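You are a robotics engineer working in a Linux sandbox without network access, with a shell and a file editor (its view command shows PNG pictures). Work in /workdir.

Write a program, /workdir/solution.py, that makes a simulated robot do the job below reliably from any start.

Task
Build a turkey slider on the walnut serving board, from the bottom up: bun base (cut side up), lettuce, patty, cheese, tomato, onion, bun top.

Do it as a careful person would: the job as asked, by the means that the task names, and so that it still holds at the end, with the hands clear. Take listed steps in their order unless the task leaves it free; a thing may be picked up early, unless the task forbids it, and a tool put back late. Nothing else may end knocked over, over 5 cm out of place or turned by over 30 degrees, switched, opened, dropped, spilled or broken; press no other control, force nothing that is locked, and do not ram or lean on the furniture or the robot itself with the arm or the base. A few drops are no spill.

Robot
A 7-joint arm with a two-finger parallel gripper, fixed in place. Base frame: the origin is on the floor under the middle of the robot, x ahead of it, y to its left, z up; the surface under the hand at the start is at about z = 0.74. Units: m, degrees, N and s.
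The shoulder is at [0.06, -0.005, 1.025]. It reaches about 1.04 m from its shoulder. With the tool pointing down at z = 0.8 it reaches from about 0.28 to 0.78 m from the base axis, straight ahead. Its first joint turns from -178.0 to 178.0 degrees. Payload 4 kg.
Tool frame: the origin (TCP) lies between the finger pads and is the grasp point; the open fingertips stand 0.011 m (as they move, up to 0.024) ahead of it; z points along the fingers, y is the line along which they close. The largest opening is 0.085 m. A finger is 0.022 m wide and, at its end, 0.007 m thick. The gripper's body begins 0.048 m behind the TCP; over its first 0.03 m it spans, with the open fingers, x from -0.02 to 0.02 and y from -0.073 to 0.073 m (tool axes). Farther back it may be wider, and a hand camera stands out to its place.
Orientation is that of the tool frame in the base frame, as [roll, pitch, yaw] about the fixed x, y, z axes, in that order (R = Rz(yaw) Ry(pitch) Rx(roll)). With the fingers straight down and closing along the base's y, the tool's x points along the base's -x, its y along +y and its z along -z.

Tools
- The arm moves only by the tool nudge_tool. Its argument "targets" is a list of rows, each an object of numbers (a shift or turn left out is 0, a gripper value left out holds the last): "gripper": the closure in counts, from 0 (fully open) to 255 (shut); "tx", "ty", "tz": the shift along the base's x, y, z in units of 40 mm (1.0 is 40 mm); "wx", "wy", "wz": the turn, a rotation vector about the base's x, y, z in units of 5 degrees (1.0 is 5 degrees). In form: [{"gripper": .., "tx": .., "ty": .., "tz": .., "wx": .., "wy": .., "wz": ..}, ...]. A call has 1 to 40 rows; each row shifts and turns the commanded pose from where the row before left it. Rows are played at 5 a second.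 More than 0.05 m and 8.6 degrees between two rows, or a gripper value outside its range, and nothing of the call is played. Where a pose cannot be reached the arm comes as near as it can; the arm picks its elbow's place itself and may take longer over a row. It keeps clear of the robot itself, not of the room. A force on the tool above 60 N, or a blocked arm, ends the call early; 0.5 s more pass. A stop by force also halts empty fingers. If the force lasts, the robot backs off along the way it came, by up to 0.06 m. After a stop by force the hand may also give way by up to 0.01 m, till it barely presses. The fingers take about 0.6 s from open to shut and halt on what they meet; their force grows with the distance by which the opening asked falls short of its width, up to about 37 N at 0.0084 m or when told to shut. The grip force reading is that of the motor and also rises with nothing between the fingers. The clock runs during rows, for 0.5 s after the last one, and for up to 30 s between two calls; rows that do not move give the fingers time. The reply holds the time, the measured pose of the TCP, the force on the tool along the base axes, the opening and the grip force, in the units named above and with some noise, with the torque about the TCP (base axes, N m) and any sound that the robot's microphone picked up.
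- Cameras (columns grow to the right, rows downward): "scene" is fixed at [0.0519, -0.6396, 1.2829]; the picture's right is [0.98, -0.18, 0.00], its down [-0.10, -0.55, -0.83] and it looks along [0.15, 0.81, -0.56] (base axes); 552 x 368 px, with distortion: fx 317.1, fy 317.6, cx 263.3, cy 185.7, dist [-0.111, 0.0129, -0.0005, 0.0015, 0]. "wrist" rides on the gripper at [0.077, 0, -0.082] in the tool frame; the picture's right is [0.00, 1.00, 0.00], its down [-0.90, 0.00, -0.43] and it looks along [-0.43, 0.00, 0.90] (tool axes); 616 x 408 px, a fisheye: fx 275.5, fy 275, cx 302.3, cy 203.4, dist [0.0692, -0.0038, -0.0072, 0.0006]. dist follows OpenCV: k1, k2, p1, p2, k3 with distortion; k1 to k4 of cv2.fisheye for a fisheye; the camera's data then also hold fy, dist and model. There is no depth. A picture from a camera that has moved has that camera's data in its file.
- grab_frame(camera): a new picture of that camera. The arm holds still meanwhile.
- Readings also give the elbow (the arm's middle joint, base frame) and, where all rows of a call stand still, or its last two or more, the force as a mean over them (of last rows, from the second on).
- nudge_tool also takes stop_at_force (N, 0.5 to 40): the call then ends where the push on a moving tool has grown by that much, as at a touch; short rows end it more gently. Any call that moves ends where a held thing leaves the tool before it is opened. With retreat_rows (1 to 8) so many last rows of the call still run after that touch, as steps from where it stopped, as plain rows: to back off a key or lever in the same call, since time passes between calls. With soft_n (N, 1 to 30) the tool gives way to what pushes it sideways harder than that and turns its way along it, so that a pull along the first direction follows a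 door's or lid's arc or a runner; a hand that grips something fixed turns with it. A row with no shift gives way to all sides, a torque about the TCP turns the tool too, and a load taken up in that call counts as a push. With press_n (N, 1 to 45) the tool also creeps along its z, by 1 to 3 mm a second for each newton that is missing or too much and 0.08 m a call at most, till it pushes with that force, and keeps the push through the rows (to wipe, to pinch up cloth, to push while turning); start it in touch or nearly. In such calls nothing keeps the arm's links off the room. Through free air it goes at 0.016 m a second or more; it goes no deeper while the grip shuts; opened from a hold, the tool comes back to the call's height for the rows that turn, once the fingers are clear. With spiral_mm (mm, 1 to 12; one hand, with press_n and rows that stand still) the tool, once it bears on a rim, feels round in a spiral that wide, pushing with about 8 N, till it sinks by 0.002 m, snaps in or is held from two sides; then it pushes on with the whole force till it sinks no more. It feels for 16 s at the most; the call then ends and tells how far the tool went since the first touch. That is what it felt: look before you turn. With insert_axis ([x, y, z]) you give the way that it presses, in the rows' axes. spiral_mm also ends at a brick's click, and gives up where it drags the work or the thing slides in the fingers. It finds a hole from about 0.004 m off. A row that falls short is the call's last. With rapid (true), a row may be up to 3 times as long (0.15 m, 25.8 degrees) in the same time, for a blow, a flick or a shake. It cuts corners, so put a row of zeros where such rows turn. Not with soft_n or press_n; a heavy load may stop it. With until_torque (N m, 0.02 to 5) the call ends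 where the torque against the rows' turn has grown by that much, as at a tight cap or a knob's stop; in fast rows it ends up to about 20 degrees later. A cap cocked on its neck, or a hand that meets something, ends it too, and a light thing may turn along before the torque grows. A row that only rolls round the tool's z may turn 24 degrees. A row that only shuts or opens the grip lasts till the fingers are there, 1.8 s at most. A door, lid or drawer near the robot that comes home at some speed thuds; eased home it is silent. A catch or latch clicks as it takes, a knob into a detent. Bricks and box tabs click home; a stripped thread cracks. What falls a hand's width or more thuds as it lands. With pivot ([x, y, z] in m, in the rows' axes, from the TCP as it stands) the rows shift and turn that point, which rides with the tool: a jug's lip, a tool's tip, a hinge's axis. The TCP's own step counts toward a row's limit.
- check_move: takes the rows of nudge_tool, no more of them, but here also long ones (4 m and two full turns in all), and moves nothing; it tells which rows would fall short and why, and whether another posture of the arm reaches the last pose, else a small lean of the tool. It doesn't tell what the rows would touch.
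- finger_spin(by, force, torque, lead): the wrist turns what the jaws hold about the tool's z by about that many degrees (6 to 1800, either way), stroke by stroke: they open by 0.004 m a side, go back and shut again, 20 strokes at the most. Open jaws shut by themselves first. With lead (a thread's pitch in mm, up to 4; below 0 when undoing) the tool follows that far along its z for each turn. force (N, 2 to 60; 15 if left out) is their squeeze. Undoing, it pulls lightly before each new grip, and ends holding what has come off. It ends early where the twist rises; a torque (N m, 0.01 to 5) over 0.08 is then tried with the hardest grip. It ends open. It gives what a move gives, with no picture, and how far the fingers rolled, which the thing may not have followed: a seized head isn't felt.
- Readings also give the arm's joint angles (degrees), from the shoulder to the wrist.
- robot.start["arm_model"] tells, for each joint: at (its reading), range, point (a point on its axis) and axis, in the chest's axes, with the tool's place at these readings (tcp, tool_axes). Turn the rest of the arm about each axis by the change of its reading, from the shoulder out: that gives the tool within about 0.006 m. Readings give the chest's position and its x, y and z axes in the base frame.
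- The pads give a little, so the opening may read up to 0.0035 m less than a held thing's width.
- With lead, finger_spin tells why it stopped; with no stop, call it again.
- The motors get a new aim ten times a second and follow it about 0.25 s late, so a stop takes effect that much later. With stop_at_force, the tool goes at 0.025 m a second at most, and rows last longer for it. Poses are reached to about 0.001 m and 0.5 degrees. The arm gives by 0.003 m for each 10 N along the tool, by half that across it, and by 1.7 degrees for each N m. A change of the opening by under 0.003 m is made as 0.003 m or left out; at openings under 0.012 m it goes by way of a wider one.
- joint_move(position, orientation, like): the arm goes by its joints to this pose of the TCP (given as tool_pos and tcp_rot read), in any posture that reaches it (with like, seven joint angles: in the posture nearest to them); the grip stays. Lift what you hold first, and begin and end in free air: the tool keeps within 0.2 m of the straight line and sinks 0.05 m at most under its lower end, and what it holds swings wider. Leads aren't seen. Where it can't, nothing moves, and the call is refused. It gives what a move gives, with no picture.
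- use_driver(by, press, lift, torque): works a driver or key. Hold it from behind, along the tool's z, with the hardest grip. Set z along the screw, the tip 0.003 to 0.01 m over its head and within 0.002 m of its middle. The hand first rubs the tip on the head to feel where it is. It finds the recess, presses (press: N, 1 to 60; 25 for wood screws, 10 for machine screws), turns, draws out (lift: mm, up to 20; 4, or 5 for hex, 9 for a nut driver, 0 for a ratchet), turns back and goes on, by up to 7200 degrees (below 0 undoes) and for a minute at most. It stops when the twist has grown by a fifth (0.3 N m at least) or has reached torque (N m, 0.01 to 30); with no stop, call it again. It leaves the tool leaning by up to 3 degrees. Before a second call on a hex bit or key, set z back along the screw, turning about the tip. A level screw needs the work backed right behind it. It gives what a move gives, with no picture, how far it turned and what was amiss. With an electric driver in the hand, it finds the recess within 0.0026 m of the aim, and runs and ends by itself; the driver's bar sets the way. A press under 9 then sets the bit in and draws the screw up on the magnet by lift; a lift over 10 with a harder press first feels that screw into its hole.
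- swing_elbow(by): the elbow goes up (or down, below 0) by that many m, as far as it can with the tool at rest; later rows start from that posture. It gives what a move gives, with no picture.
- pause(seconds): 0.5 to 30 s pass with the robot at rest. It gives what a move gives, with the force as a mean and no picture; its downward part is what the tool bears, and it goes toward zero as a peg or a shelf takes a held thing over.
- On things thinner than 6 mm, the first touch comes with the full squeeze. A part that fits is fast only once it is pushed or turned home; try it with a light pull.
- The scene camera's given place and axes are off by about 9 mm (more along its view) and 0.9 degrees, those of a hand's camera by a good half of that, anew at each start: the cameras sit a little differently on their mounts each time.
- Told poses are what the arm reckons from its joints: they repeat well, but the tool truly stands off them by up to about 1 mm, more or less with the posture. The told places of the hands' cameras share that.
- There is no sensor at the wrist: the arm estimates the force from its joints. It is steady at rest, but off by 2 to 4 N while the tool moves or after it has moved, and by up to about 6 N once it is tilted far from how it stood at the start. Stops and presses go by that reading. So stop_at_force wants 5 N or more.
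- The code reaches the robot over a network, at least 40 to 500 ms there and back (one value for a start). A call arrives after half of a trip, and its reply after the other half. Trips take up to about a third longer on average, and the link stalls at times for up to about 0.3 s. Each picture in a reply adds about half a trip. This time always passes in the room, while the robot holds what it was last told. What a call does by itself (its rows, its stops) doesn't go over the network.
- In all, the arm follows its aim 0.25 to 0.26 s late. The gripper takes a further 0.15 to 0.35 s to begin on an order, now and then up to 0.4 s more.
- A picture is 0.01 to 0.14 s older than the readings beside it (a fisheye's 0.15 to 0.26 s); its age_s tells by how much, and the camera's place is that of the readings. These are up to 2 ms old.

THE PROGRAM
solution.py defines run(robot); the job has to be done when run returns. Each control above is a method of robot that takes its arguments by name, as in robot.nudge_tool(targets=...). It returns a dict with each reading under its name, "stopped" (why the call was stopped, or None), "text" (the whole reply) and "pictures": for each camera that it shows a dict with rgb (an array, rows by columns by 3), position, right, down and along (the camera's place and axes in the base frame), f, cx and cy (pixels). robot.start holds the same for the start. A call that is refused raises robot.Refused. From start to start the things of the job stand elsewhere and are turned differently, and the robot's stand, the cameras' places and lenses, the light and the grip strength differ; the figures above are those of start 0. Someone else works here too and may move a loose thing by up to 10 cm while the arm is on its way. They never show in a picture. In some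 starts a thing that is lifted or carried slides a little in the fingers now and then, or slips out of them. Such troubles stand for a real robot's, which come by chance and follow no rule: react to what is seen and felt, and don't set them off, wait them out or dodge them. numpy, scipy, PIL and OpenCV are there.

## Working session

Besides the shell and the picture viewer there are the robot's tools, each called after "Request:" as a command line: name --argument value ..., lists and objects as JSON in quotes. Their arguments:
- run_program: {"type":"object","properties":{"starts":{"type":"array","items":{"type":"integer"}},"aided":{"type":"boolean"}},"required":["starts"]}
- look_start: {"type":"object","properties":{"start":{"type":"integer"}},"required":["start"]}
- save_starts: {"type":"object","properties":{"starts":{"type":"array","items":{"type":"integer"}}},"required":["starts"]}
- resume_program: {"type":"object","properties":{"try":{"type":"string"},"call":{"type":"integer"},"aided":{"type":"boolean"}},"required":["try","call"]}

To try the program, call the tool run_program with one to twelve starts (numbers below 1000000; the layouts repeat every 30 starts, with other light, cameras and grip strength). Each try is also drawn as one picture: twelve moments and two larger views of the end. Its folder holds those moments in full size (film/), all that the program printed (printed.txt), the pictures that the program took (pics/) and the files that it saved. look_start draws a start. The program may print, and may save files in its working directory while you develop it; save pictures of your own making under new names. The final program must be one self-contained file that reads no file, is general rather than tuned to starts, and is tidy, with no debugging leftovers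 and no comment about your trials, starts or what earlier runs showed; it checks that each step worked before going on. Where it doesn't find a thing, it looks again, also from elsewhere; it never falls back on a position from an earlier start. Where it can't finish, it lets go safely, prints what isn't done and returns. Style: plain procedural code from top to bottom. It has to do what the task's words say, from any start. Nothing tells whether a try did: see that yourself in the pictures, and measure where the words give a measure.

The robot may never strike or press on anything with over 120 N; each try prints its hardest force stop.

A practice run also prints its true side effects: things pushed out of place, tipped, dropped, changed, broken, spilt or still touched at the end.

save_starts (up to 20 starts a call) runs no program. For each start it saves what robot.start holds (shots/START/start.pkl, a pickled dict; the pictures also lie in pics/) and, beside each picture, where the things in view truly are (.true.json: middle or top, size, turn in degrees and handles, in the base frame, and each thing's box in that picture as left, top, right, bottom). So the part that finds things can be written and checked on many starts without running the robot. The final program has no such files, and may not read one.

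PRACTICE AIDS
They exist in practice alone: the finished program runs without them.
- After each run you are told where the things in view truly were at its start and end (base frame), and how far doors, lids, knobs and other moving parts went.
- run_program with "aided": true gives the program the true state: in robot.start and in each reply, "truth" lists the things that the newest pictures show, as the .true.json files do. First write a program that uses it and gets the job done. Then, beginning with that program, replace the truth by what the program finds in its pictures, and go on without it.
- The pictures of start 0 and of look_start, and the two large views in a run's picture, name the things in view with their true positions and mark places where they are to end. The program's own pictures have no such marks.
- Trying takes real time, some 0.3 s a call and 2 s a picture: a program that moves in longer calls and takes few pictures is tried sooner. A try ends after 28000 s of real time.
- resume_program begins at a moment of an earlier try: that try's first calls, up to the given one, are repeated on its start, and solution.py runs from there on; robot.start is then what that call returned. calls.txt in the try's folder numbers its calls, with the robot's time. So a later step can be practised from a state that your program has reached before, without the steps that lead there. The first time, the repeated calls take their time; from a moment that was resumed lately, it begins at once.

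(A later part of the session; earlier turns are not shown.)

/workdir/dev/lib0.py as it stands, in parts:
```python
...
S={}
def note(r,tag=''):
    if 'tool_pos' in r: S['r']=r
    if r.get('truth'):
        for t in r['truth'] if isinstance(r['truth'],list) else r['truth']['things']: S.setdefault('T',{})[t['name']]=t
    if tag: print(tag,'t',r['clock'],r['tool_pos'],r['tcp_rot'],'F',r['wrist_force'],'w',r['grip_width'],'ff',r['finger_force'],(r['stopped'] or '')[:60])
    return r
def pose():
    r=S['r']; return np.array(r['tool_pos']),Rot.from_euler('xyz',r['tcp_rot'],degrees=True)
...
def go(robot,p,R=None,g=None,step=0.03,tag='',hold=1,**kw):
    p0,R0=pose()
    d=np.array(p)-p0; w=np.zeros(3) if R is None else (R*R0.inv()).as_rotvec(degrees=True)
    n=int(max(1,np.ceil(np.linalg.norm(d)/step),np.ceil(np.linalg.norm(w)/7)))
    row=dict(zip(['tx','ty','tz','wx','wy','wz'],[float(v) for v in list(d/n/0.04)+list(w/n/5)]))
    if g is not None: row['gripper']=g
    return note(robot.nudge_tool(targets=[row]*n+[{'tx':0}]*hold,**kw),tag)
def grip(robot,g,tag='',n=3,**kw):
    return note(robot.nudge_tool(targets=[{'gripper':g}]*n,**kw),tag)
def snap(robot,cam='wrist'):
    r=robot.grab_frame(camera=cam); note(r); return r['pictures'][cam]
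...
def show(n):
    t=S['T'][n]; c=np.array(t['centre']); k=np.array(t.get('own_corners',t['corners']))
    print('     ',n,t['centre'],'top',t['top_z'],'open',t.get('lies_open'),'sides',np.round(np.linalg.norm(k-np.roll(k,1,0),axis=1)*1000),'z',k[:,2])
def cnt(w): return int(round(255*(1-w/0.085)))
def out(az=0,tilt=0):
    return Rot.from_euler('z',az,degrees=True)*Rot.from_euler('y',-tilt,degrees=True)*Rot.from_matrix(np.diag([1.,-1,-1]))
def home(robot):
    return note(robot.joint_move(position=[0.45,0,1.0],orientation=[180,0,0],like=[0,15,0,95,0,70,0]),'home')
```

Request:
run_program --starts '[10,4,9,7]' --aided true

```text
start 10: the program ran to its end; ended at 79 s after 41 calls; force stops 1, the hardest at 87 N; side effects: none; picture: runs/008_start10/film.png
truly, at the start (base frame, m): bun base middle [0.387, 0.222, 0.749]; lettuce leaf middle [0.547, 0.376, 0.75], its own corners [[0.532, 0.411, 0.751], [0.514, 0.358, 0.751], [0.562, 0.342, 0.751], [0.581, 0.394, 0.751]], 100% lying open; fried turkey patty middle [0.363, -0.174, 0.747]; cheese slice middle [0.501, -0.248, 0.75], its own corners [[0.472, -0.223, 0.75], [0.476, -0.277, 0.75], [0.53, -0.273, 0.75], [0.526, -0.218, 0.75]], 100% lying open; tomato slice middle [0.658, 0.216, 0.753]; red onion slice middle [0.741, -0.31, 0.744]; bun top middle [0.689, 0.071, 0.752]; walnut serving board middle [0.505, 0.063, 0.748], turned -39.0 degrees; prep board middle [0.584, 0.319, 0.744], turned -99.0 degrees
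truly, at the end (base frame, m): bun base middle [0.387, 0.222, 0.749]; lettuce leaf middle [0.548, 0.376, 0.75], its own corners [[0.554, 0.414, 0.751], [0.511, 0.378, 0.751], [0.542, 0.339, 0.751], [0.586, 0.373, 0.751]], 100% lying open; fried turkey patty middle [0.363, -0.174, 0.747]; cheese slice middle [0.501, -0.248, 0.75], its own corners [[0.471, -0.224, 0.75], [0.477, -0.277, 0.75], [0.53, -0.273, 0.75], [0.525, -0.218, 0.75]], 100% lying open; tomato slice middle [0.658, 0.216, 0.753]; red onion slice middle [0.741, -0.31, 0.744]; bun top middle [0.689, 0.071, 0.752]; walnut serving board middle [0.505, 0.063, 0.748], turned -39.0 degrees; prep board middle [0.553, -0.201, 0.744], turned -93.0 degrees; prep board middle [0.583, 0.319, 0.744], turned -99.0 degrees
 -1.2, 1.2] w 0.0176 ff 0.1 stopped in row 9: the force on the tool passed its limit at 
press t 16.6 [0.5482, 0.3772, 0.7749] [180.0, -0.2, -18.7] F [-1.3, -1.7, 4.4] w 0.0176 ff 0.4 
shut t 22.7 [0.5487, 0.3772, 0.7746] [-179.7, -0.4, -18.6] F [-0.6, -1.1, 5.2] w 0.0 ff 1.6 
lift t 24.9 [0.5466, 0.3755, 0.8262] [-179.8, 0.1, -18.7] F [-1.2, -0.5, 0.9] w 0.0 ff 1.5 
      lettuce leaf [0.548, 0.378, 0.75] top 0.751 open 1.0 sides [53. 56. 50. 56.] z [0.751 0.751 0.751 0.751]
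open t 28.9 [0.5469, 0.3758, 0.7807] [179.7, -0.1, -18.7] F [-0.9, 0.1, 0.3] w 0.018 ff 0.1 
up t 30.4 [0.5474, 0.3765, 0.8096] [179.7, -0.1, -18.7] F [-0.9, -0.9, -0.2] w 0.018 ff 0.2 
      lettuce leaf [0.548, 0.378, 0.75] top 0.751 open 1.0 sides [53. 56. 50. 56.] z [0.751 0.751 0.751 0.751]
touch t 36.1 [0.5471, 0.3768, 0.7751] [180.0, 0.0, -18.5] F [-1.9, 0.1, 0.2] w 0.012 ff 0.1 stopped in row 10: the force on the tool changed by as much 
spread t 38.4 [0.5474, 0.3773, 0.775] [-179.8, -0.1, -18.5] F [-0.6, 0.2, 4.1] w 0.0216 ff 0.0 
up t 40.0 [0.5466, 0.3751, 0.8077] [179.9, 0.4, -19.0] F [-0.4, -1.4, -1.0] w 0.022 ff 0.0 
      lettuce leaf [0.548, 0.376, 0.75] top 0.751 open 1.0 sides [52. 56. 50. 56.] z [0.751 0.751 0.751 0.751]
touch t 51.0 [0.5009, -0.248, 0.7757] [-179.8, -0.1, 4.4] F [0.7, -1.9, 1.1] w 0.018 ff 0.1 stopped in row 8: the force on the tool changed by as much a
press t 52.3 [0.5009, -0.2481, 0.7755] [-179.9, -0.2, 4.4] F [-0.3, -1.1, 5.9] w 0.018 ff 0.1 
shut t 58.3 [0.5011, -0.2483, 0.7752] [179.9, -0.4, 4.3] F [0.8, -2.5, 4.7] w 0.0 ff 15.5 
lift t 60.6 [0.501, -0.2476, 0.8269] [180.0, 0.2, 4.3] F [1.4, 0.8, 0.9] w 0.0 ff 15.7 
      cheese slice [0.501, -0.248, 0.75] top 0.75 open 1.0 sides [54. 54. 54. 54.] z [0.75 0.75 0.75 0.75]
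open t 64.3 [0.5004, -0.2475, 0.7787] [-180.0, 0.3, 3.8] F [0.1, -1.8, -0.8] w 0.018 ff 0.0 
up t 66.0 [0.5014, -0.2482, 0.8096] [-180.0, -0.3, 4.4] F [0.5, -0.4, -1.2] w 0.018 ff 0.0 
      cheese slice [0.501, -0.248, 0.75] top 0.75 open 1.0 sides [54. 54. 54. 54.] z [0.75 0.75 0.75 0.75]
touch t 71.4 [0.5013, -0.2481, 0.7757] [180.0, 0.2, 4.4] F [0.5, -0.3, 1.1] w 0.012 ff 0.2 stopped in row 6: the force on the tool changed by as much a
spread t 73.7 [0.5017, -0.2485, 0.7753] [179.9, 0.0, 4.4] F [0.0, -0.6, 3.9] w 0.0216 ff 0.1 
up t 75.4 [0.5008, -0.2475, 0.8091] [-179.8, 0.0, 4.2] F [-0.4, -0.1, 0.0] w 0.022 ff 0.0 
      cheese slice [0.501, -0.248, 0.75] top 0.75 open 1.0 sides [54. 53. 53. 55.] z [0.75 0.75 0.75 0.75]

start 4: the program crashed; ended at 14 s after 5 calls; force stops 0; side effects: none; picture: runs/008_start4/film.png
truly, at the start (base frame, m): bun base middle [0.374, 0.338, 0.749]; lettuce leaf middle [0.589, 0.563, 0.75], its own corners [[0.565, 0.593, 0.751], [0.563, 0.537, 0.751], [0.612, 0.534, 0.751], [0.617, 0.59, 0.751]], 100% lying open; fried turkey patty middle [0.725, 0.06, 0.747]; cheese slice middle [0.453, -0.04, 0.75], its own corners [[0.425, -0.014, 0.75], [0.427, -0.067, 0.75], [0.481, -0.067, 0.75], [0.48, -0.012, 0.75]], 100% lying open; tomato slice middle [0.604, 0.459, 0.753]; red onion slice middle [0.699, 0.178, 0.744]; bun top middle [0.585, -0.129, 0.759]; walnut serving board middle [0.515, 0.231, 0.748], turned 179.0 degrees; prep board middle [0.508, 0.004, 0.744], turned -97.0 degrees
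truly, at the end (base frame, m): bun base middle [0.374, 0.338, 0.749]; lettuce leaf middle [0.589, 0.563, 0.75], its own corners [[0.565, 0.593, 0.751], [0.563, 0.537, 0.751], [0.612, 0.534, 0.751], [0.617, 0.59, 0.751]], 100% lying open; fried turkey patty middle [0.725, 0.06, 0.747]; cheese slice middle [0.453, -0.04, 0.75], its own corners [[0.425, -0.014, 0.75], [0.427, -0.067, 0.75], [0.481, -0.067, 0.75], [0.48, -0.012, 0.75]], 100% lying open; tomato slice middle [0.604, 0.459, 0.753]; red onion slice middle [0.699, 0.178, 0.744]; bun top middle [0.585, -0.129, 0.759]; walnut serving board middle [0.515, 0.231, 0.748], turned 179.0 degrees; prep board middle [0.64, 0.518, 0.744], turned -84.0 degrees; recipe card middle [0.907, 0.312, 0.873], turned -91.0 degrees
start t 0.0 [0.4598, 0.0055, 1.0481] [-180.0, 0.0, 179.9] F [0.0, 0.0, 0.0] w 0.0851 ff 0.1 
TRY 0.024 0.0
home t 7.5 [0.4504, 0.0, 1.0] [-179.9, 0.2, -0.1] F [-0.7, -0.8, -0.8] w 0.0851 ff 0.0 
[-1.7, 14.1, -1.8, 99.0, 0.4, 67.0, -0.3]
Traceback (most recent call last):
  File "solution.py", line 46, in run
    r=go(robot,[c[0],c[1],0.765],R,step=0.001,tag='touch',stop_at_force=5); z=r['tool_pos'][2]
  File "solution.py", line 20, in go
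    return note(robot.nudge_tool(targets=[row]*n+[{'tx':0}]*hold,**kw),tag)
                ~~~~~~~~~~~~~~~~^^^^^^^^^^^^^^^^^^^^^^^^^^^^^^^^^^^^^^
Refused: the rows must be a list of 1 to 40 entries

start 9: the program ran to its end; ended at 70 s after 41 calls; force stops 0; side effects: none; picture: runs/008_start9/film.png
truly, at the start (base frame, m): bun base middle [0.335, 0.183, 0.749]; lettuce leaf middle [0.553, 0.358, 0.75], its own corners [[0.52, 0.377, 0.751], [0.538, 0.324, 0.751], [0.586, 0.34, 0.751], [0.569, 0.393, 0.751]], 100% lying open; fried turkey patty middle [0.616, -0.315, 0.747]; cheese slice middle [0.471, -0.242, 0.75], its own corners [[0.438, -0.223, 0.75], [0.453, -0.275, 0.75], [0.505, -0.26, 0.75], [0.49, -0.208, 0.75]], 100% lying open; tomato slice middle [0.621, 0.271, 0.753]; red onion slice middle [0.591, -0.092, 0.753]; bun top middle [0.754, -0.179, 0.752]; walnut serving board middle [0.522, 0.069, 0.748], turned 156.0 degrees; prep board middle [0.617, 0.336, 0.744], turned -61.0 degrees
truly, at the end (base frame, m): bun base middle [0.335, 0.183, 0.749]; lettuce leaf middle [0.554, 0.358, 0.751], its own corners [[0.52, 0.374, 0.75], [0.54, 0.325, 0.752], [0.587, 0.342, 0.75], [0.569, 0.392, 0.751]], 100% lying open; fried turkey patty middle [0.616, -0.315, 0.747]; cheese slice middle [0.47, -0.238, 0.752], its own corners [[0.437, -0.222, 0.75], [0.451, -0.269, 0.75], [0.503, -0.255, 0.75], [0.489, -0.206, 0.75]], 100% lying open; tomato slice middle [0.621, 0.271, 0.754]; red onion slice middle [0.591, -0.092, 0.753]; bun top middle [0.754, -0.179, 0.752]; walnut serving board middle [0.522, 0.069, 0.748], turned 156.0 degrees; prep board middle [0.513, -0.185, 0.744], turned -82.0 degrees
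6] F [2.0, 0.3, 0.5] w 0.0296 ff 0.1 stopped in row 11: the force on the tool changed by as much 
press t 17.1 [0.5537, 0.3585, 0.7736] [180.0, -0.1, 18.6] F [1.1, -0.1, 5.1] w 0.0296 ff 0.1 
shut t 19.1 [0.5542, 0.3587, 0.7742] [180.0, 0.0, 18.5] F [0.9, 0.1, 5.8] w 0.0084 ff 1.5 
lift t 21.9 [0.5524, 0.3577, 0.8252] [180.0, 0.0, 19.1] F [2.7, 0.5, -1.0] w 0.01 ff 0.0 
      lettuce leaf [0.553, 0.358, 0.752] top 0.759 open 1.0 sides [52. 46. 50. 46.] z [0.75 0.75 0.75 0.75]
open t 25.4 [0.5526, 0.358, 0.7764] [179.9, 0.1, 18.6] F [1.0, -0.8, -0.4] w 0.03 ff 0.0 
up t 27.0 [0.5529, 0.3579, 0.8108] [180.0, 0.1, 18.6] F [2.1, -0.6, -1.3] w 0.03 ff 0.0 
      lettuce leaf [0.553, 0.358, 0.752] top 0.759 open 1.0 sides [52. 46. 50. 46.] z [0.75 0.75 0.75 0.75]
touch t 32.5 [0.5531, 0.3582, 0.7746] [-180.0, 0.2, 19.0] F [1.8, -0.7, 0.8] w 0.012 ff 0.0 stopped in row 7: the force on the tool changed by as much a
spread t 34.9 [0.5539, 0.3584, 0.7733] [-179.9, -0.1, 18.7] F [1.7, -0.4, 4.5] w 0.034 ff 0.1 
up t 36.5 [0.5521, 0.3568, 0.8076] [180.0, 0.1, 18.7] F [2.2, -0.1, -0.9] w 0.034 ff 0.0 
      lettuce leaf [0.554, 0.358, 0.751] top 0.755 open 1.0 sides [52. 53. 50. 53.] z [0.75  0.752 0.75  0.751]
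touch t 46.8 [0.4702, -0.242, 0.7745] [179.9, 0.0, 16.1] F [0.8, 0.4, 0.1] w 0.03 ff 0.0 stopped in row 8: the force on the tool changed by as much a
press t 47.9 [0.4703, -0.242, 0.7742] [179.9, -0.1, 16.1] F [-0.3, 0.9, 5.7] w 0.03 ff 0.3 
shut t 50.3 [0.4714, -0.242, 0.7749] [179.9, 0.2, 16.1] F [-0.8, 1.4, 5.5] w 0.0084 ff 1.1 
lift t 52.4 [0.4701, -0.2422, 0.8277] [-179.9, -0.3, 16.1] F [1.8, -1.9, -1.7] w 0.0084 ff 0.0 
      cheese slice [0.471, -0.241, 0.801] top 0.815 open 0.5 sides [54. 25. 53. 26.] z [0.791 0.791 0.789 0.792]
open t 56.3 [0.47, -0.2418, 0.7772] [180.0, 0.3, 16.1] F [0.8, 0.5, -1.5] w 0.0304 ff 0.1 
up t 57.9 [0.4723, -0.2425, 0.8094] [-179.9, -0.2, 16.1] F [-0.2, 2.5, -2.1] w 0.0304 ff 0.0 
      cheese slice [0.47, -0.241, 0.753] top 0.76 open 0.97 sides [54. 48. 53. 48.] z [0.75 0.75 0.75 0.75]
touch t 62.8 [0.4712, -0.2423, 0.7753] [180.0, 0.2, 16.1] F [1.8, 1.2, 0.7] w 0.0124 ff 0.0 stopped in row 5: the force on the tool changed by as much a
spread t 65.2 [0.4709, -0.2423, 0.7738] [179.8, 0.0, 16.1] F [1.4, 0.5, 3.7] w 0.0344 ff 0.0 
up t 66.8 [0.4703, -0.2415, 0.8083] [179.8, 0.1, 16.1] F [2.4, 1.1, -1.3] w 0.0344 ff 0.1 
      cheese slice [0.47, -0.238, 0.752] top 0.758 open 1.0 sides [54. 49. 54. 51.] z [0.75 0.75 0.75 0.75]

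start 7: the program ran to its end; ended at 72 s after 41 calls; force stops 0; side effects: none; picture: runs/008_start7/film.png
truly, at the start (base frame, m): bun base middle [0.37, 0.325, 0.749]; lettuce leaf middle [0.591, 0.471, 0.75], its own corners [[0.575, 0.506, 0.751], [0.558, 0.453, 0.751], [0.606, 0.437, 0.751], [0.624, 0.49, 0.751]], 100% lying open; fried turkey patty middle [0.718, 0.167, 0.747]; cheese slice middle [0.535, -0.168, 0.75], its own corners [[0.507, -0.143, 0.75], [0.509, -0.196, 0.75], [0.563, -0.195, 0.75], [0.561, -0.14, 0.75]], 100% lying open; tomato slice middle [0.652, 0.298, 0.753]; red onion slice middle [0.655, -0.122, 0.753]; bun top middle [0.507, -0.023, 0.761]; walnut serving board middle [0.47, 0.133, 0.748], turned 56.0 degrees; prep board middle [0.628, 0.415, 0.744], turned -99.0 degrees; prep board middle [0.59, -0.124, 0.744], turned -96.0 degrees; recipe card middle [0.896, 0.17, 0.873], turned -86.0 degrees
truly, at the end (base frame, m): bun base middle [0.37, 0.325, 0.749]; lettuce leaf middle [0.592, 0.475, 0.752], its own corners [[0.574, 0.507, 0.75], [0.561, 0.46, 0.75], [0.609, 0.445, 0.75], [0.624, 0.492, 0.75]], 100% lying open; fried turkey patty middle [0.718, 0.167, 0.747]; cheese slice middle [0.534, -0.169, 0.751], its own corners [[0.505, -0.145, 0.75], [0.509, -0.197, 0.75], [0.563, -0.194, 0.75], [0.559, -0.14, 0.75]], 100% lying open; tomato slice middle [0.652, 0.298, 0.753]; red onion slice middle [0.655, -0.122, 0.753]; bun top middle [0.507, -0.023, 0.761]; walnut serving board middle [0.47, 0.133, 0.748], turned 56.0 degrees; prep board middle [0.59, -0.124, 0.744], turned -96.0 degrees
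 0.1, 0.0] w 0.0403 ff 0.1 stopped in row 13: the force on the tool changed by as much 
press t 18.1 [0.5918, 0.4714, 0.7729] [-179.9, 0.2, -17.8] F [-2.4, -2.9, 7.1] w 0.0406 ff 1.2 
shut t 20.3 [0.5921, 0.4714, 0.7747] [-179.8, -0.2, -17.9] F [1.3, -0.1, 4.9] w 0.0157 ff 0.7 
lift t 22.4 [0.5902, 0.4706, 0.8261] [180.0, 0.0, -17.9] F [0.9, -0.3, 0.4] w 0.0154 ff 0.1 
      lettuce leaf [0.59, 0.471, 0.753] top 0.762 open 0.97 sides [52. 47. 50. 47.] z [0.75 0.75 0.75 0.75]
open t 26.2 [0.5901, 0.471, 0.7761] [179.9, 0.1, -17.4] F [-0.3, 0.2, 1.9] w 0.0403 ff 0.0 
up t 27.8 [0.5909, 0.4711, 0.8107] [179.9, 0.0, -17.9] F [-0.1, 1.0, -0.9] w 0.0403 ff 0.0 
      lettuce leaf [0.59, 0.47, 0.753] top 0.762 open 0.96 sides [51. 46. 51. 47.] z [0.75 0.75 0.75 0.75]
touch t 33.1 [0.5913, 0.4708, 0.775] [179.9, 0.1, -17.9] F [0.7, -0.7, 2.0] w 0.0125 ff 0.1 stopped in row 6: the force on the tool changed by as much a
spread t 35.7 [0.5913, 0.4708, 0.7725] [-180.0, 0.0, -17.9] F [0.3, -1.4, 3.5] w 0.0445 ff 0.8 
up t 37.3 [0.5909, 0.4707, 0.8082] [-180.0, 0.0, -17.9] F [-1.1, -0.8, 0.3] w 0.0445 ff 0.1 
      lettuce leaf [0.592, 0.475, 0.752] top 0.76 open 1.0 sides [52. 49. 50. 49.] z [0.75 0.75 0.75 0.75]
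touch t 48.7 [0.5354, -0.1676, 0.7737] [-179.9, -0.2, 2.3] F [-1.0, 1.2, 2.6] w 0.0403 ff 0.4 stopped in row 10: the force on the tool changed by as much 
press t 49.9 [0.5355, -0.1677, 0.7735] [-179.9, -0.2, 2.3] F [-1.6, 1.5, 5.6] w 0.0403 ff 0.3 
shut t 52.3 [0.5366, -0.1682, 0.7754] [-180.0, -0.2, 2.3] F [0.8, 1.5, 5.6] w 0.016 ff 0.6 
lift t 54.5 [0.5341, -0.1676, 0.8272] [-179.9, 0.0, 2.3] F [0.1, 0.1, 0.3] w 0.016 ff 0.1 
      cheese slice [0.534, -0.168, 0.751] top 0.755 open 1.0 sides [53. 52. 54. 53.] z [0.75 0.75 0.75 0.75]
open t 58.2 [0.535, -0.1681, 0.7765] [-179.9, 0.0, 1.8] F [0.9, -0.8, -0.8] w 0.04 ff 0.0 
up t 59.8 [0.5351, -0.168, 0.8102] [-179.9, -0.1, 2.3] F [1.1, 1.1, -0.9] w 0.04 ff 0.1 
      cheese slice [0.534, -0.168, 0.751] top 0.755 open 1.0 sides [53. 52. 54. 53.] z [0.75 0.75 0.75 0.75]
touch t 65.1 [0.5354, -0.1681, 0.7757] [179.6, 0.2, 2.3] F [-0.5, 1.2, 1.4] w 0.0122 ff 0.0 stopped in row 7: the force on the tool changed by as much a
spread t 67.5 [0.5346, -0.1684, 0.7728] [180.0, -0.1, 2.3] F [-1.4, 1.1, 5.2] w 0.0442 ff 0.7 
up t 69.1 [0.5354, -0.1672, 0.8077] [-179.9, -0.1, 2.3] F [0.8, 1.0, -0.2] w 0.0442 ff 0.1 
      cheese slice [0.534, -0.169, 0.751] top 0.755 open 1.0 sides [54. 52. 54. 54.] z [0.75 0.75 0.75 0.75]
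```

```bash
cd /workdir; for d in $(ls -d runs/* | tail -4); do echo $d; grep -E "TRY|shut|lift|leaf|slice|spread" $d/printed.txt | cut -c1-150; done
```

```text
runs/008_start10
TRY 0.018 0.0
shut t 22.7 [0.5487, 0.3772, 0.7746] [-179.7, -0.4, -18.6] F [-0.6, -1.1, 5.2] w 0.0 ff 1.6 
lift t 24.9 [0.5466, 0.3755, 0.8262] [-179.8, 0.1, -18.7] F [-1.2, -0.5, 0.9] w 0.0 ff 1.5 
      lettuce leaf [0.548, 0.378, 0.75] top 0.751 open 1.0 sides [53. 56. 50. 56.] z [0.751 0.751 0.751 0.751]
      lettuce leaf [0.548, 0.378, 0.75] top 0.751 open 1.0 sides [53. 56. 50. 56.] z [0.751 0.751 0.751 0.751]
spread t 38.4 [0.5474, 0.3773, 0.775] [-179.8, -0.1, -18.5] F [-0.6, 0.2, 4.1] w 0.0216 ff 0.0 
      lettuce leaf [0.548, 0.376, 0.75] top 0.751 open 1.0 sides [52. 56. 50. 56.] z [0.751 0.751 0.751 0.751]
shut t 58.3 [0.5011, -0.2483, 0.7752] [179.9, -0.4, 4.3] F [0.8, -2.5, 4.7] w 0.0 ff 15.5 
lift t 60.6 [0.501, -0.2476, 0.8269] [180.0, 0.2, 4.3] F [1.4, 0.8, 0.9] w 0.0 ff 15.7 
      cheese slice [0.501, -0.248, 0.75] top 0.75 open 1.0 sides [54. 54. 54. 54.] z [0.75 0.75 0.75 0.75]
      cheese slice [0.501, -0.248, 0.75] top 0.75 open 1.0 sides [54. 54. 54. 54.] z [0.75 0.75 0.75 0.75]
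spread t 73.7 [0.5017, -0.2485, 0.7753] [179.9, 0.0, 4.4] F [0.0, -0.6, 3.9] w 0.0216 ff 0.1 
      cheese slice [0.501, -0.248, 0.75] top 0.75 open 1.0 sides [54. 53. 53. 55.] z [0.75 0.75 0.75 0.75]
runs/008_start4
TRY 0.024 0.0
runs/008_start7
TRY 0.04 0.016
shut t 20.3 [0.5921, 0.4714, 0.7747] [-179.8, -0.2, -17.9] F [1.3, -0.1, 4.9] w 0.0157 ff 0.7 
lift t 22.4 [0.5902, 0.4706, 0.8261] [180.0, 0.0, -17.9] F [0.9, -0.3, 0.4] w 0.0154 ff 0.1 
      lettuce leaf [0.59, 0.471, 0.753] top 0.762 open 0.97 sides [52. 47. 50. 47.] z [0.75 0.75 0.75 0.75]
      lettuce leaf [0.59, 0.47, 0.753] top 0.762 open 0.96 sides [51. 46. 51. 47.] z [0.75 0.75 0.75 0.75]
spread t 35.7 [0.5913, 0.4708, 0.7725] [-180.0, 0.0, -17.9] F [0.3, -1.4, 3.5] w 0.0445 ff 0.8 
      lettuce leaf [0.592, 0.475, 0.752] top 0.76 open 1.0 sides [52. 49. 50. 49.] z [0.75 0.75 0.75 0.75]
shut t 52.3 [0.5366, -0.1682, 0.7754] [-180.0, -0.2, 2.3] F [0.8, 1.5, 5.6] w 0.016 ff 0.6 
lift t 54.5 [0.5341, -0.1676, 0.8272] [-179.9, 0.0, 2.3] F [0.1, 0.1, 0.3] w 0.016 ff 0.1 
      cheese slice [0.534, -0.168, 0.751] top 0.755 open 1.0 sides [53. 52. 54. 53.] z [0.75 0.75 0.75 0.75]
      cheese slice [0.534, -0.168, 0.751] top 0.755 open 1.0 sides [53. 52. 54. 53.] z [0.75 0.75 0.75 0.75]
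spread t 67.5 [0.5346, -0.1684, 0.7728] [180.0, -0.1, 2.3] F [-1.4, 1.1, 5.2] w 0.0442 ff 0.7 
      cheese slice [0.534, -0.169, 0.751] top 0.755 open 1.0 sides [54. 52. 54. 54.] z [0.75 0.75 0.75 0.75]
runs/008_start9
TRY 0.03 0.01
shut t 19.1 [0.5542, 0.3587, 0.7742] [180.0, 0.0, 18.5] F [0.9, 0.1, 5.8] w 0.0084 ff 1.5 
lift t 21.9 [0.5524, 0.3577, 0.8252] [180.0, 0.0, 19.1] F [2.7, 0.5, -1.0] w 0.01 ff 0.0 
      lettuce leaf [0.553, 0.358, 0.752] top 0.759 open 1.0 sides [52. 46. 50. 46.] z [0.75 0.75 0.75 0.75]
      lettuce leaf [0.553, 0.358, 0.752] top 0.759 open 1.0 sides [52. 46. 50. 46.] z [0.75 0.75 0.75 0.75]
spread t 34.9 [0.5539, 0.3584, 0.7733] [-179.9, -0.1, 18.7] F [1.7, -0.4, 4.5] w 0.034 ff 0.1 
      lettuce leaf [0.554, 0.358, 0.751] top 0.755 open 1.0 sides [52. 53. 50. 53.] z [0.75  0.752 0.75  0.751]
shut t 50.3 [0.4714, -0.242, 0.7749] [179.9, 0.2, 16.1] F [-0.8, 1.4, 5.5] w 0.0084 ff 1.1 
lift t 52.4 [0.4701, -0.2422, 0.8277] [-179.9, -0.3, 16.1] F [1.8, -1.9, -1.7] w 0.0084 ff 0.0 
      cheese slice [0.471, -0.241, 0.801] top 0.815 open 0.5 sides [54. 25. 53. 26.] z [0.791 0.791 0.789 0.792]
      cheese slice [0.47, -0.241, 0.753] top 0.76 open 0.97 sides [54. 48. 53. 48.] z [0.75 0.75 0.75 0.75]
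spread t 65.2 [0.4709, -0.2423, 0.7738] [179.8, 0.0, 16.1] F [1.4, 0.5, 3.7] w 0.0344 ff 0.0 
      cheese slice [0.47, -0.238, 0.752] top 0.758 open 1.0 sides [54. 49. 54. 51.] z [0.75 0.75 0.75 0.75]
```

```bash
cd /workdir; head -8 runs/008_start10/printed.txt | cut -c1-250; head -12 runs/008_start10/calls.txt | cut -c1-400; python3 - <<'E'
import cv2,glob,numpy as np
ims=[]
for r,idx in (('008_start10',[3,4,5,6]),('008_start9',[3,5,6,9,10,11]),('008_start7',[5,6])):
    fs=sorted(glob.glob(f'runs/{r}/pics/*.png'))
    for i in idx:
        im=cv2.imread(fs[i])[110:320,190:420].copy(); cv2.putText(im,r[4:]+' '+str(i),(3,14),0,0.5,(0,255,255),1); ims.append(im)
cv2.imwrite('dev/s.png',np.vstack([np.hstack(ims[:6]),np.hstack(ims[6:])]))
E
```

```text
start t 0.0 [0.4386, 0.3213, 0.984] [180.0, 0.0, -179.9] F [0.0, 0.0, 0.0] w 0.0853 ff 0.1 
TRY 0.018 0.0
home t 7.6 [0.4497, -0.0001, 1.0003] [-179.9, 0.1, -0.1] F [-2.3, -1.0, 1.2] w 0.0853 ff 0.1 
[-0.1, 13.9, 0.3, 99.2, -0.2, 67.0, 0.4]
touch t 15.4 [0.5485, 0.3771, 0.777] [180.0, -0.2, -18.7] F [-0.3, -1.2, 1.2] w 0.0176 ff 0.1 stopped in row 9: the force on the tool passed its limit at 
press t 16.6 [0.5482, 0.3772, 0.7749] [180.0, -0.2, -18.7] F [-1.3, -1.7, 4.4] w 0.0176 ff 0.4 
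shut t 22.7 [0.5487, 0.3772, 0.7746] [-179.7, -0.4, -18.6] F [-0.6, -1.1, 5.2] w 0.0 ff 1.6 
lift t 24.9 [0.5466, 0.3755, 0.8262] [-179.8, 0.1, -18.7] F [-1.2, -0.5, 0.9] w 0.0 ff 1.5 
1 7.6 s joint_move
2 7.8 s grab_frame
3 11.5 s nudge_tool
4 13.0 s nudge_tool
5 15.4 s nudge_tool
6 16.6 s nudge_tool
7 22.7 s nudge_tool
8 22.8 s grab_frame
9 24.9 s nudge_tool
10 25.1 s grab_frame
11 27.0 s nudge_tool
12 28.9 s nudge_tool
```

View /workdir/dev/s.png

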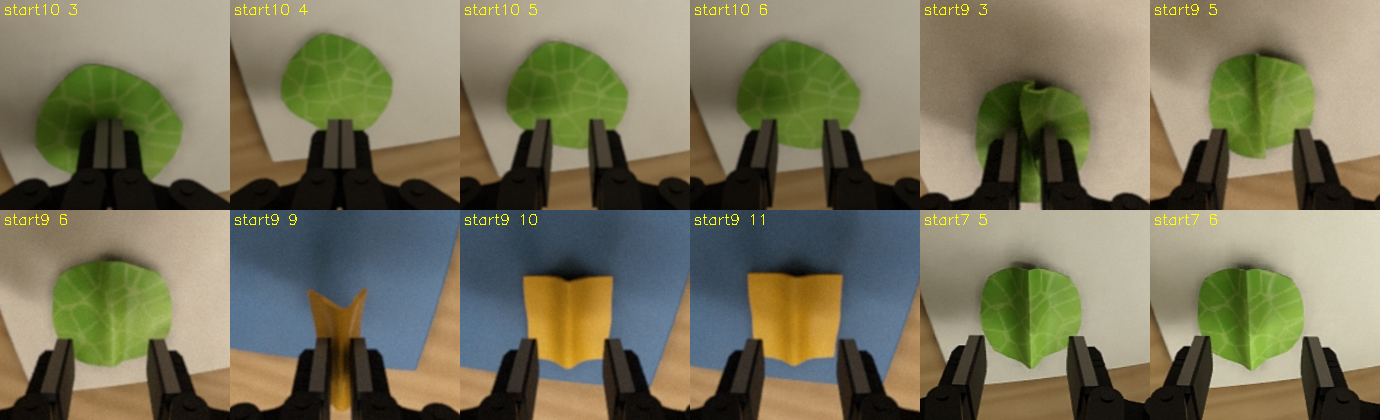

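```bash
cd /workdir; cat dev/lib0.py > solution.py; cat >> solution.py <<'E'
def run(robot):
    note(robot.start,'start')
    p,R=pose(); c=p.copy()
    name='lettuce leaf'
    r=go(robot,[c[0],c[1],0.765],R,step=0.001,tag='touch',stop_at_force=5); print(r['text']); snap(robot); show(name)
    rng=np.random.default_rng(0)
    for i in range(24):
        w=[0.018,0.024,0.030][i%3]
        q=c[:2]+rng.uniform(-0.003,0.003,2)
        go(robot,[q[0],q[1],0.781],R,g=cnt(w),hold=2)
        if i%2: r=go(robot,[q[0],q[1],0.767],R,step=0.001,tag=f'touch {w}',stop_at_force=5)
        else: r=grip(robot,cnt(w),f'press {w}',n=6,press_n=5)
        if 'limit' in (r['stopped'] or ''): print(r['stopped'])
        go(robot,[r['tool_pos'][0],r['tool_pos'][1],0.781],R)
    snap(robot); show(name)
E
```

```text
(no output)
```

Request:
resume_program --try "008_start10" --call 4 --aided true

```text
start 10: the program ran to its end; ended at 128 s after 75 calls; force stops 2, the hardest at 98 N; side effects: none; picture: runs/009_start10/film.png
truly, at the start (base frame, m): bun base middle [0.387, 0.222, 0.749]; lettuce leaf middle [0.547, 0.376, 0.75], its own corners [[0.532, 0.411, 0.751], [0.514, 0.358, 0.751], [0.562, 0.342, 0.751], [0.581, 0.394, 0.751]], 100% lying open; fried turkey patty middle [0.363, -0.174, 0.747]; cheese slice middle [0.501, -0.248, 0.75], its own corners [[0.472, -0.223, 0.75], [0.476, -0.277, 0.75], [0.53, -0.273, 0.75], [0.526, -0.218, 0.75]], 100% lying open; tomato slice middle [0.658, 0.216, 0.753]; red onion slice middle [0.741, -0.31, 0.744]; bun top middle [0.689, 0.071, 0.752]; walnut serving board middle [0.505, 0.063, 0.748], turned -39.0 degrees; prep board middle [0.584, 0.319, 0.744], turned -99.0 degrees
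truly, at the end (base frame, m): bun base middle [0.387, 0.222, 0.749]; lettuce leaf middle [0.547, 0.377, 0.75], its own corners [[0.533, 0.413, 0.751], [0.513, 0.361, 0.751], [0.56, 0.342, 0.751], [0.581, 0.394, 0.751]], 100% lying open; fried turkey patty middle [0.363, -0.174, 0.747]; cheese slice middle [0.501, -0.248, 0.75], its own corners [[0.472, -0.223, 0.75], [0.476, -0.277, 0.75], [0.53, -0.273, 0.75], [0.526, -0.218, 0.75]], 100% lying open; tomato slice middle [0.658, 0.217, 0.753]; red onion slice middle [0.741, -0.31, 0.744]; bun top middle [0.689, 0.071, 0.752]; walnut serving board middle [0.505, 0.063, 0.748], turned -39.0 degrees; prep board middle [0.583, 0.319, 0.744], turned -99.0 degrees
 1.6, -0.4] w 0.0236 ff 0.1 stopped in row 11: the force on the tool changed by as much 
press 0.03 t 56.6 [0.5491, 0.3764, 0.7744] [-179.8, -0.3, -18.7] F [-2.3, 1.7, 5.6] w 0.03 ff 0.9 
touch 0.018 t 61.5 [0.5464, 0.3758, 0.7753] [179.7, -0.1, -18.7] F [-0.6, 1.3, 1.6] w 0.0176 ff 0.1 stopped in row 10: the force on the tool changed by as much 
press 0.024 t 65.7 [0.5453, 0.3739, 0.7749] [-179.7, -0.5, -18.7] F [0.3, -1.6, 5.6] w 0.024 ff 0.3 
touch 0.03 t 71.1 [0.5481, 0.3767, 0.7745] [-179.8, -0.3, -18.7] F [1.6, -0.4, -0.6] w 0.0296 ff 0.4 stopped in row 12: the force on the tool changed by as much 
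press 0.018 t 75.3 [0.5489, 0.3754, 0.775] [-180.0, 0.1, -18.7] F [-2.0, -0.3, 5.5] w 0.0176 ff 0.7 
touch 0.024 t 80.4 [0.5503, 0.3787, 0.7749] [179.8, -0.1, -18.7] F [0.4, 2.3, 1.6] w 0.0236 ff 0.0 stopped in row 11: the force on the tool changed by as much 
press 0.03 t 84.6 [0.5489, 0.3773, 0.7745] [-179.9, -0.3, -18.7] F [0.0, 2.1, 5.5] w 0.0296 ff 0.3 
touch 0.018 t 89.4 [0.5481, 0.3753, 0.7752] [179.9, -0.2, -18.7] F [0.4, 1.5, 1.4] w 0.0176 ff 0.0 stopped in row 9: the force on the tool changed by as much a
press 0.024 t 94.0 [0.5469, 0.3778, 0.7751] [-180.0, -0.2, -18.7] F [0.9, 1.6, 2.0] w 0.0236 ff 0.0 stopped in row 6: the force on the tool passed its limit at 
stopped in row 6: the force on the tool passed its limit at 92 N (the readings are from after the stop); the commanded pose is now the measured one
touch 0.03 t 98.8 [0.5479, 0.3751, 0.7744] [179.9, -0.2, -18.7] F [-0.2, -0.8, 2.2] w 0.0296 ff 0.0 stopped in row 9: the force on the tool changed by as much a
press 0.018 t 103.0 [0.5472, 0.3783, 0.7751] [-179.7, 0.0, -18.7] F [-1.0, -1.5, 5.2] w 0.018 ff 0.3 
touch 0.024 t 107.7 [0.5504, 0.3748, 0.7749] [179.9, -0.2, -18.7] F [0.8, 2.2, 1.8] w 0.0236 ff 0.0 stopped in row 9: the force on the tool changed by as much a
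press 0.03 t 111.9 [0.5482, 0.3754, 0.7744] [179.9, -0.2, -18.7] F [0.9, 0.2, 3.6] w 0.0296 ff 0.0 
touch 0.018 t 117.1 [0.548, 0.3751, 0.7752] [179.8, -0.1, -18.7] F [0.2, 0.8, 0.3] w 0.0176 ff 0.2 stopped in row 11: the force on the tool changed by as much 
press 0.024 t 121.4 [0.5469, 0.3787, 0.7749] [-179.9, -0.3, -18.7] F [-1.4, -0.8, 5.4] w 0.024 ff 0.3 
touch 0.03 t 126.8 [0.5465, 0.3768, 0.7747] [179.9, -0.2, -18.7] F [0.1, 0.0, 0.9] w 0.0296 ff 0.7 stopped in row 12: the force on the tool changed by as much 
      lettuce leaf [0.547, 0.377, 0.75] top 0.751 open 1.0 sides [52. 56. 51. 56.] z [0.751 0.751 0.751 0.751]
```

```bash
cd /workdir; cat $(ls -d runs/* | tail -1)/printed.txt | cut -c1-260 | head -30
```

```text
start t 13.0 [0.5474, 0.3759, 0.7804] [-180.0, -0.2, -18.7] F [-1.8, 1.6, 0.1] w 0.0176 ff 0.1 
touch t 15.6 [0.5479, 0.3763, 0.7752] [-180.0, -0.2, -18.7] F [-1.8, 1.0, 2.1] w 0.0176 ff 0.0 stopped in row 10: the force on the tool changed by as much 
clock: 15.6
tool_pos: [0.5479, 0.3763, 0.7752]
tcp_rot: [-180.0, -0.2, -18.7]
wrist_force: [-1.8, 1.0, 2.1]
ft_torque: [-0.31, -0.06, 0.05]
grip_width: 0.0176
finger_force: 0.0
joint angles: [38.2, 56.7, 1.3, 66.2, -1.1, 57.0, -55.5]
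elbow: [0.3399, 0.2131, 1.256]
joints allow a turn about the tool's z of: [150.0, -260.0]
chest position: [0.0001, -0.0, 1.0247]
chest axes: [[1.0, 0.0, 0.0], [0.0, 1.0, 0.0], [0.0, 0.0, 1.0]]
stopped in row 10: the force on the tool changed by as much as was asked; the commanded pose now lies on the row's line, as far along as the tool got
      lettuce leaf [0.547, 0.376, 0.75] top 0.751 open 1.0 sides [52. 56. 50. 55.] z [0.751 0.751 0.751 0.751]
press 0.018 t 18.9 [0.5487, 0.3744, 0.7749] [-180.0, -0.2, -18.7] F [-0.4, -0.1, 4.5] w 0.0176 ff 0.5 
touch 0.024 t 24.7 [0.5448, 0.3735, 0.7749] [-180.0, -0.2, -18.7] F [-0.1, 0.0, 2.7] w 0.0236 ff 0.0 stopped in row 11: the force on the tool changed by as much 
press 0.03 t 28.8 [0.5493, 0.3782, 0.7746] [-180.0, -0.2, -18.7] F [-0.6, 1.8, 1.2] w 0.0296 ff 0.1 
touch 0.018 t 33.6 [0.5489, 0.3776, 0.7758] [-180.0, -0.2, -18.7] F [-0.3, 0.4, -1.2] w 0.0176 ff 0.0 stopped in row 9: the force on the tool passed its limit at 
stopped in row 9: the force on the tool passed its limit at 98 N (the readings are from after the stop); the commanded pose is now the measured one
press 0.024 t 37.8 [0.5485, 0.3783, 0.775] [-179.9, -0.3, -18.6] F [-1.5, -1.2, 5.4] w 0.024 ff 0.9 
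touch 0.03 t 43.0 [0.5497, 0.3735, 0.7745] [180.0, -0.1, -19.0] F [0.2, -0.7, 1.0] w 0.0296 ff 0.0 stopped in row 11: the force on the tool changed by as much 
press 0.018 t 47.2 [0.5498, 0.3736, 0.775] [-179.9, -0.2, -18.5] F [-0.9, 0.7, 5.4] w 0.0176 ff 0.0 
touch 0.024 t 52.4 [0.549, 0.3737, 0.7748] [179.8, -0.5, -18.6] F [-1.4, 1.6, -0.4] w 0.0236 ff 0.1 stopped in row 11: the force on the tool changed by as much 
press 0.03 t 56.6 [0.5491, 0.3764, 0.7744] [-179.8, -0.3, -18.7] F [-2.3, 1.7, 5.6] w 0.03 ff 0.9 
touch 0.018 t 61.5 [0.5464, 0.3758, 0.7753] [179.7, -0.1, -18.7] F [-0.6, 1.3, 1.6] w 0.0176 ff 0.1 stopped in row 10: the force on the tool changed by as much 
press 0.024 t 65.7 [0.5453, 0.3739, 0.7749] [-179.7, -0.5, -18.7] F [0.3, -1.6, 5.6] w 0.024 ff 0.3 
touch 0.03 t 71.1 [0.5481, 0.3767, 0.7745] [-179.8, -0.3, -18.7] F [1.6, -0.4, -0.6] w 0.0296 ff 0.4 stopped in row 12: the force on the tool changed by as much 
press 0.018 t 75.3 [0.5489, 0.3754, 0.775] [-180.0, 0.1, -18.7] F [-2.0, -0.3, 5.5] w 0.0176 ff 0.7 
```

```bash
cd /workdir; python3 - <<'E'
import pickle,json
for s in range(30):
    d=pickle.load(open(f'shots/{s}/start.pkl','rb'))
    T={t['name']:t for c in ['scene','wrist'] for t in json.load(open(f'shots/{s}/pics/000_{c}.true.json'))['things']}
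    c=T['lettuce leaf']['centre']
    print(s,d['tool_pos'][:2],round((c[0]**2+c[1]**2)**.5,2),end=' | ')
E
cat dev/lib0.py > solution.py; cat >> solution.py <<'E'
def run(robot):
    import builtins
    f=open('log.txt','w'); 
    global print
    print=lambda *a: (f.write(' '.join(map(str,a))+'\n'),f.flush())
    note(robot.start,'start')
    key=round(robot.start['tool_pos'][1],2)
    name,mode={0.32:('lettuce leaf','pos0.5'),0.20:('lettuce leaf','pos1.5'),0.09:('lettuce leaf','press3'),-0.16:('lettuce leaf','press8'),-0.31:('cheese slice','press5'),-0.15:('lettuce leaf','press5')}[key]
    home(robot); snap(robot)
    c=np.array(S['T'][name]['centre']); k=np.array(S['T'][name]['own_corners']); e=k[1]-k[0]
    az=(np.degrees(np.arctan2(e[1],e[0]))+45)%90-45; R=out(az); w=0.029
    go(robot,[c[0],c[1],0.85],R,g=cnt(w)); go(robot,[c[0],c[1],0.780],R)
    r=go(robot,[c[0],c[1],0.765],R,step=0.001,tag='touch',stop_at_force=5); z=r['tool_pos'][2]
    rng=np.random.default_rng(0); sp=[]
    for i in range(30):
        q=c[:2]+rng.uniform(-0.003,0.003,2)
        go(robot,[*pose()[0][:2],z+0.008],R,hold=0)
        go(robot,[q[0],q[1],z+0.006],R,hold=0)
        r0=go(robot,[q[0],q[1],z+0.002],R,hold=0,tag='pre')
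        if mode[:3]=='pos': r=go(robot,[q[0],q[1],z-float(mode[3:])/1000],R,step=0.001,hold=4,tag=mode)
        else: r=grip(robot,cnt(w),mode,n=6,press_n=float(mode[5:]))
        if 'limit' in (r['stopped'] or ''): print(r['stopped']); sp.append(r['stopped'].split('limit at ')[1][:5])
    go(robot,[*pose()[0][:2],z+0.03],R); snap(robot); show(name)
    builtins.print(name,mode,sp)
E
```

```text
0 [0.4352, -0.1486] 0.68 | 1 [0.3328, 0.3168] 0.62 | 2 [0.5354, 0.0924] 0.69 | 3 [0.4293, -0.164] 0.61 | 4 [0.4598, 0.0055] 0.81 | 5 [0.46, -0.0001] 0.58 | 6 [0.3382, -0.3114] 0.6 | 7 [0.5077, 0.1858] 0.76 | 8 [0.4864, 0.1837] 0.68 | 9 [0.4167, 0.1956] 0.66 | 10 [0.4386, 0.3213] 0.66 | 11 [0.3595, -0.2823] 0.6 | 12 [0.4707, 0.0713] 0.65 | 13 [0.459, -0.0242] 0.68 | 14 [0.2041, 0.4121] 0.72 | 15 [0.3516, 0.2871] 0.78 | 16 [0.4989, -0.1052] 0.83 | 17 [0.3131, 0.3368] 0.6 | 18 [0.4933, -0.2281] 0.6 | 19 [0.5411, 0.0577] 0.57 | 20 [0.4569, 0.0499] 0.63 | 21 [0.2621, 0.4136] 0.72 | 22 [0.4566, 0.0556] 0.69 | 23 [0.5347, -0.0971] 0.61 | 24 [0.3555, 0.3149] 0.58 | 25 [0.4693, -0.0893] 0.65 | 26 [0.4337, 0.1998] 0.68 | 27 [0.4473, 0.1059] 0.62 | 28 [0.4467, -0.1086] 0.63 | 29 [0.4893, -0.2364] 0.72 | 
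```

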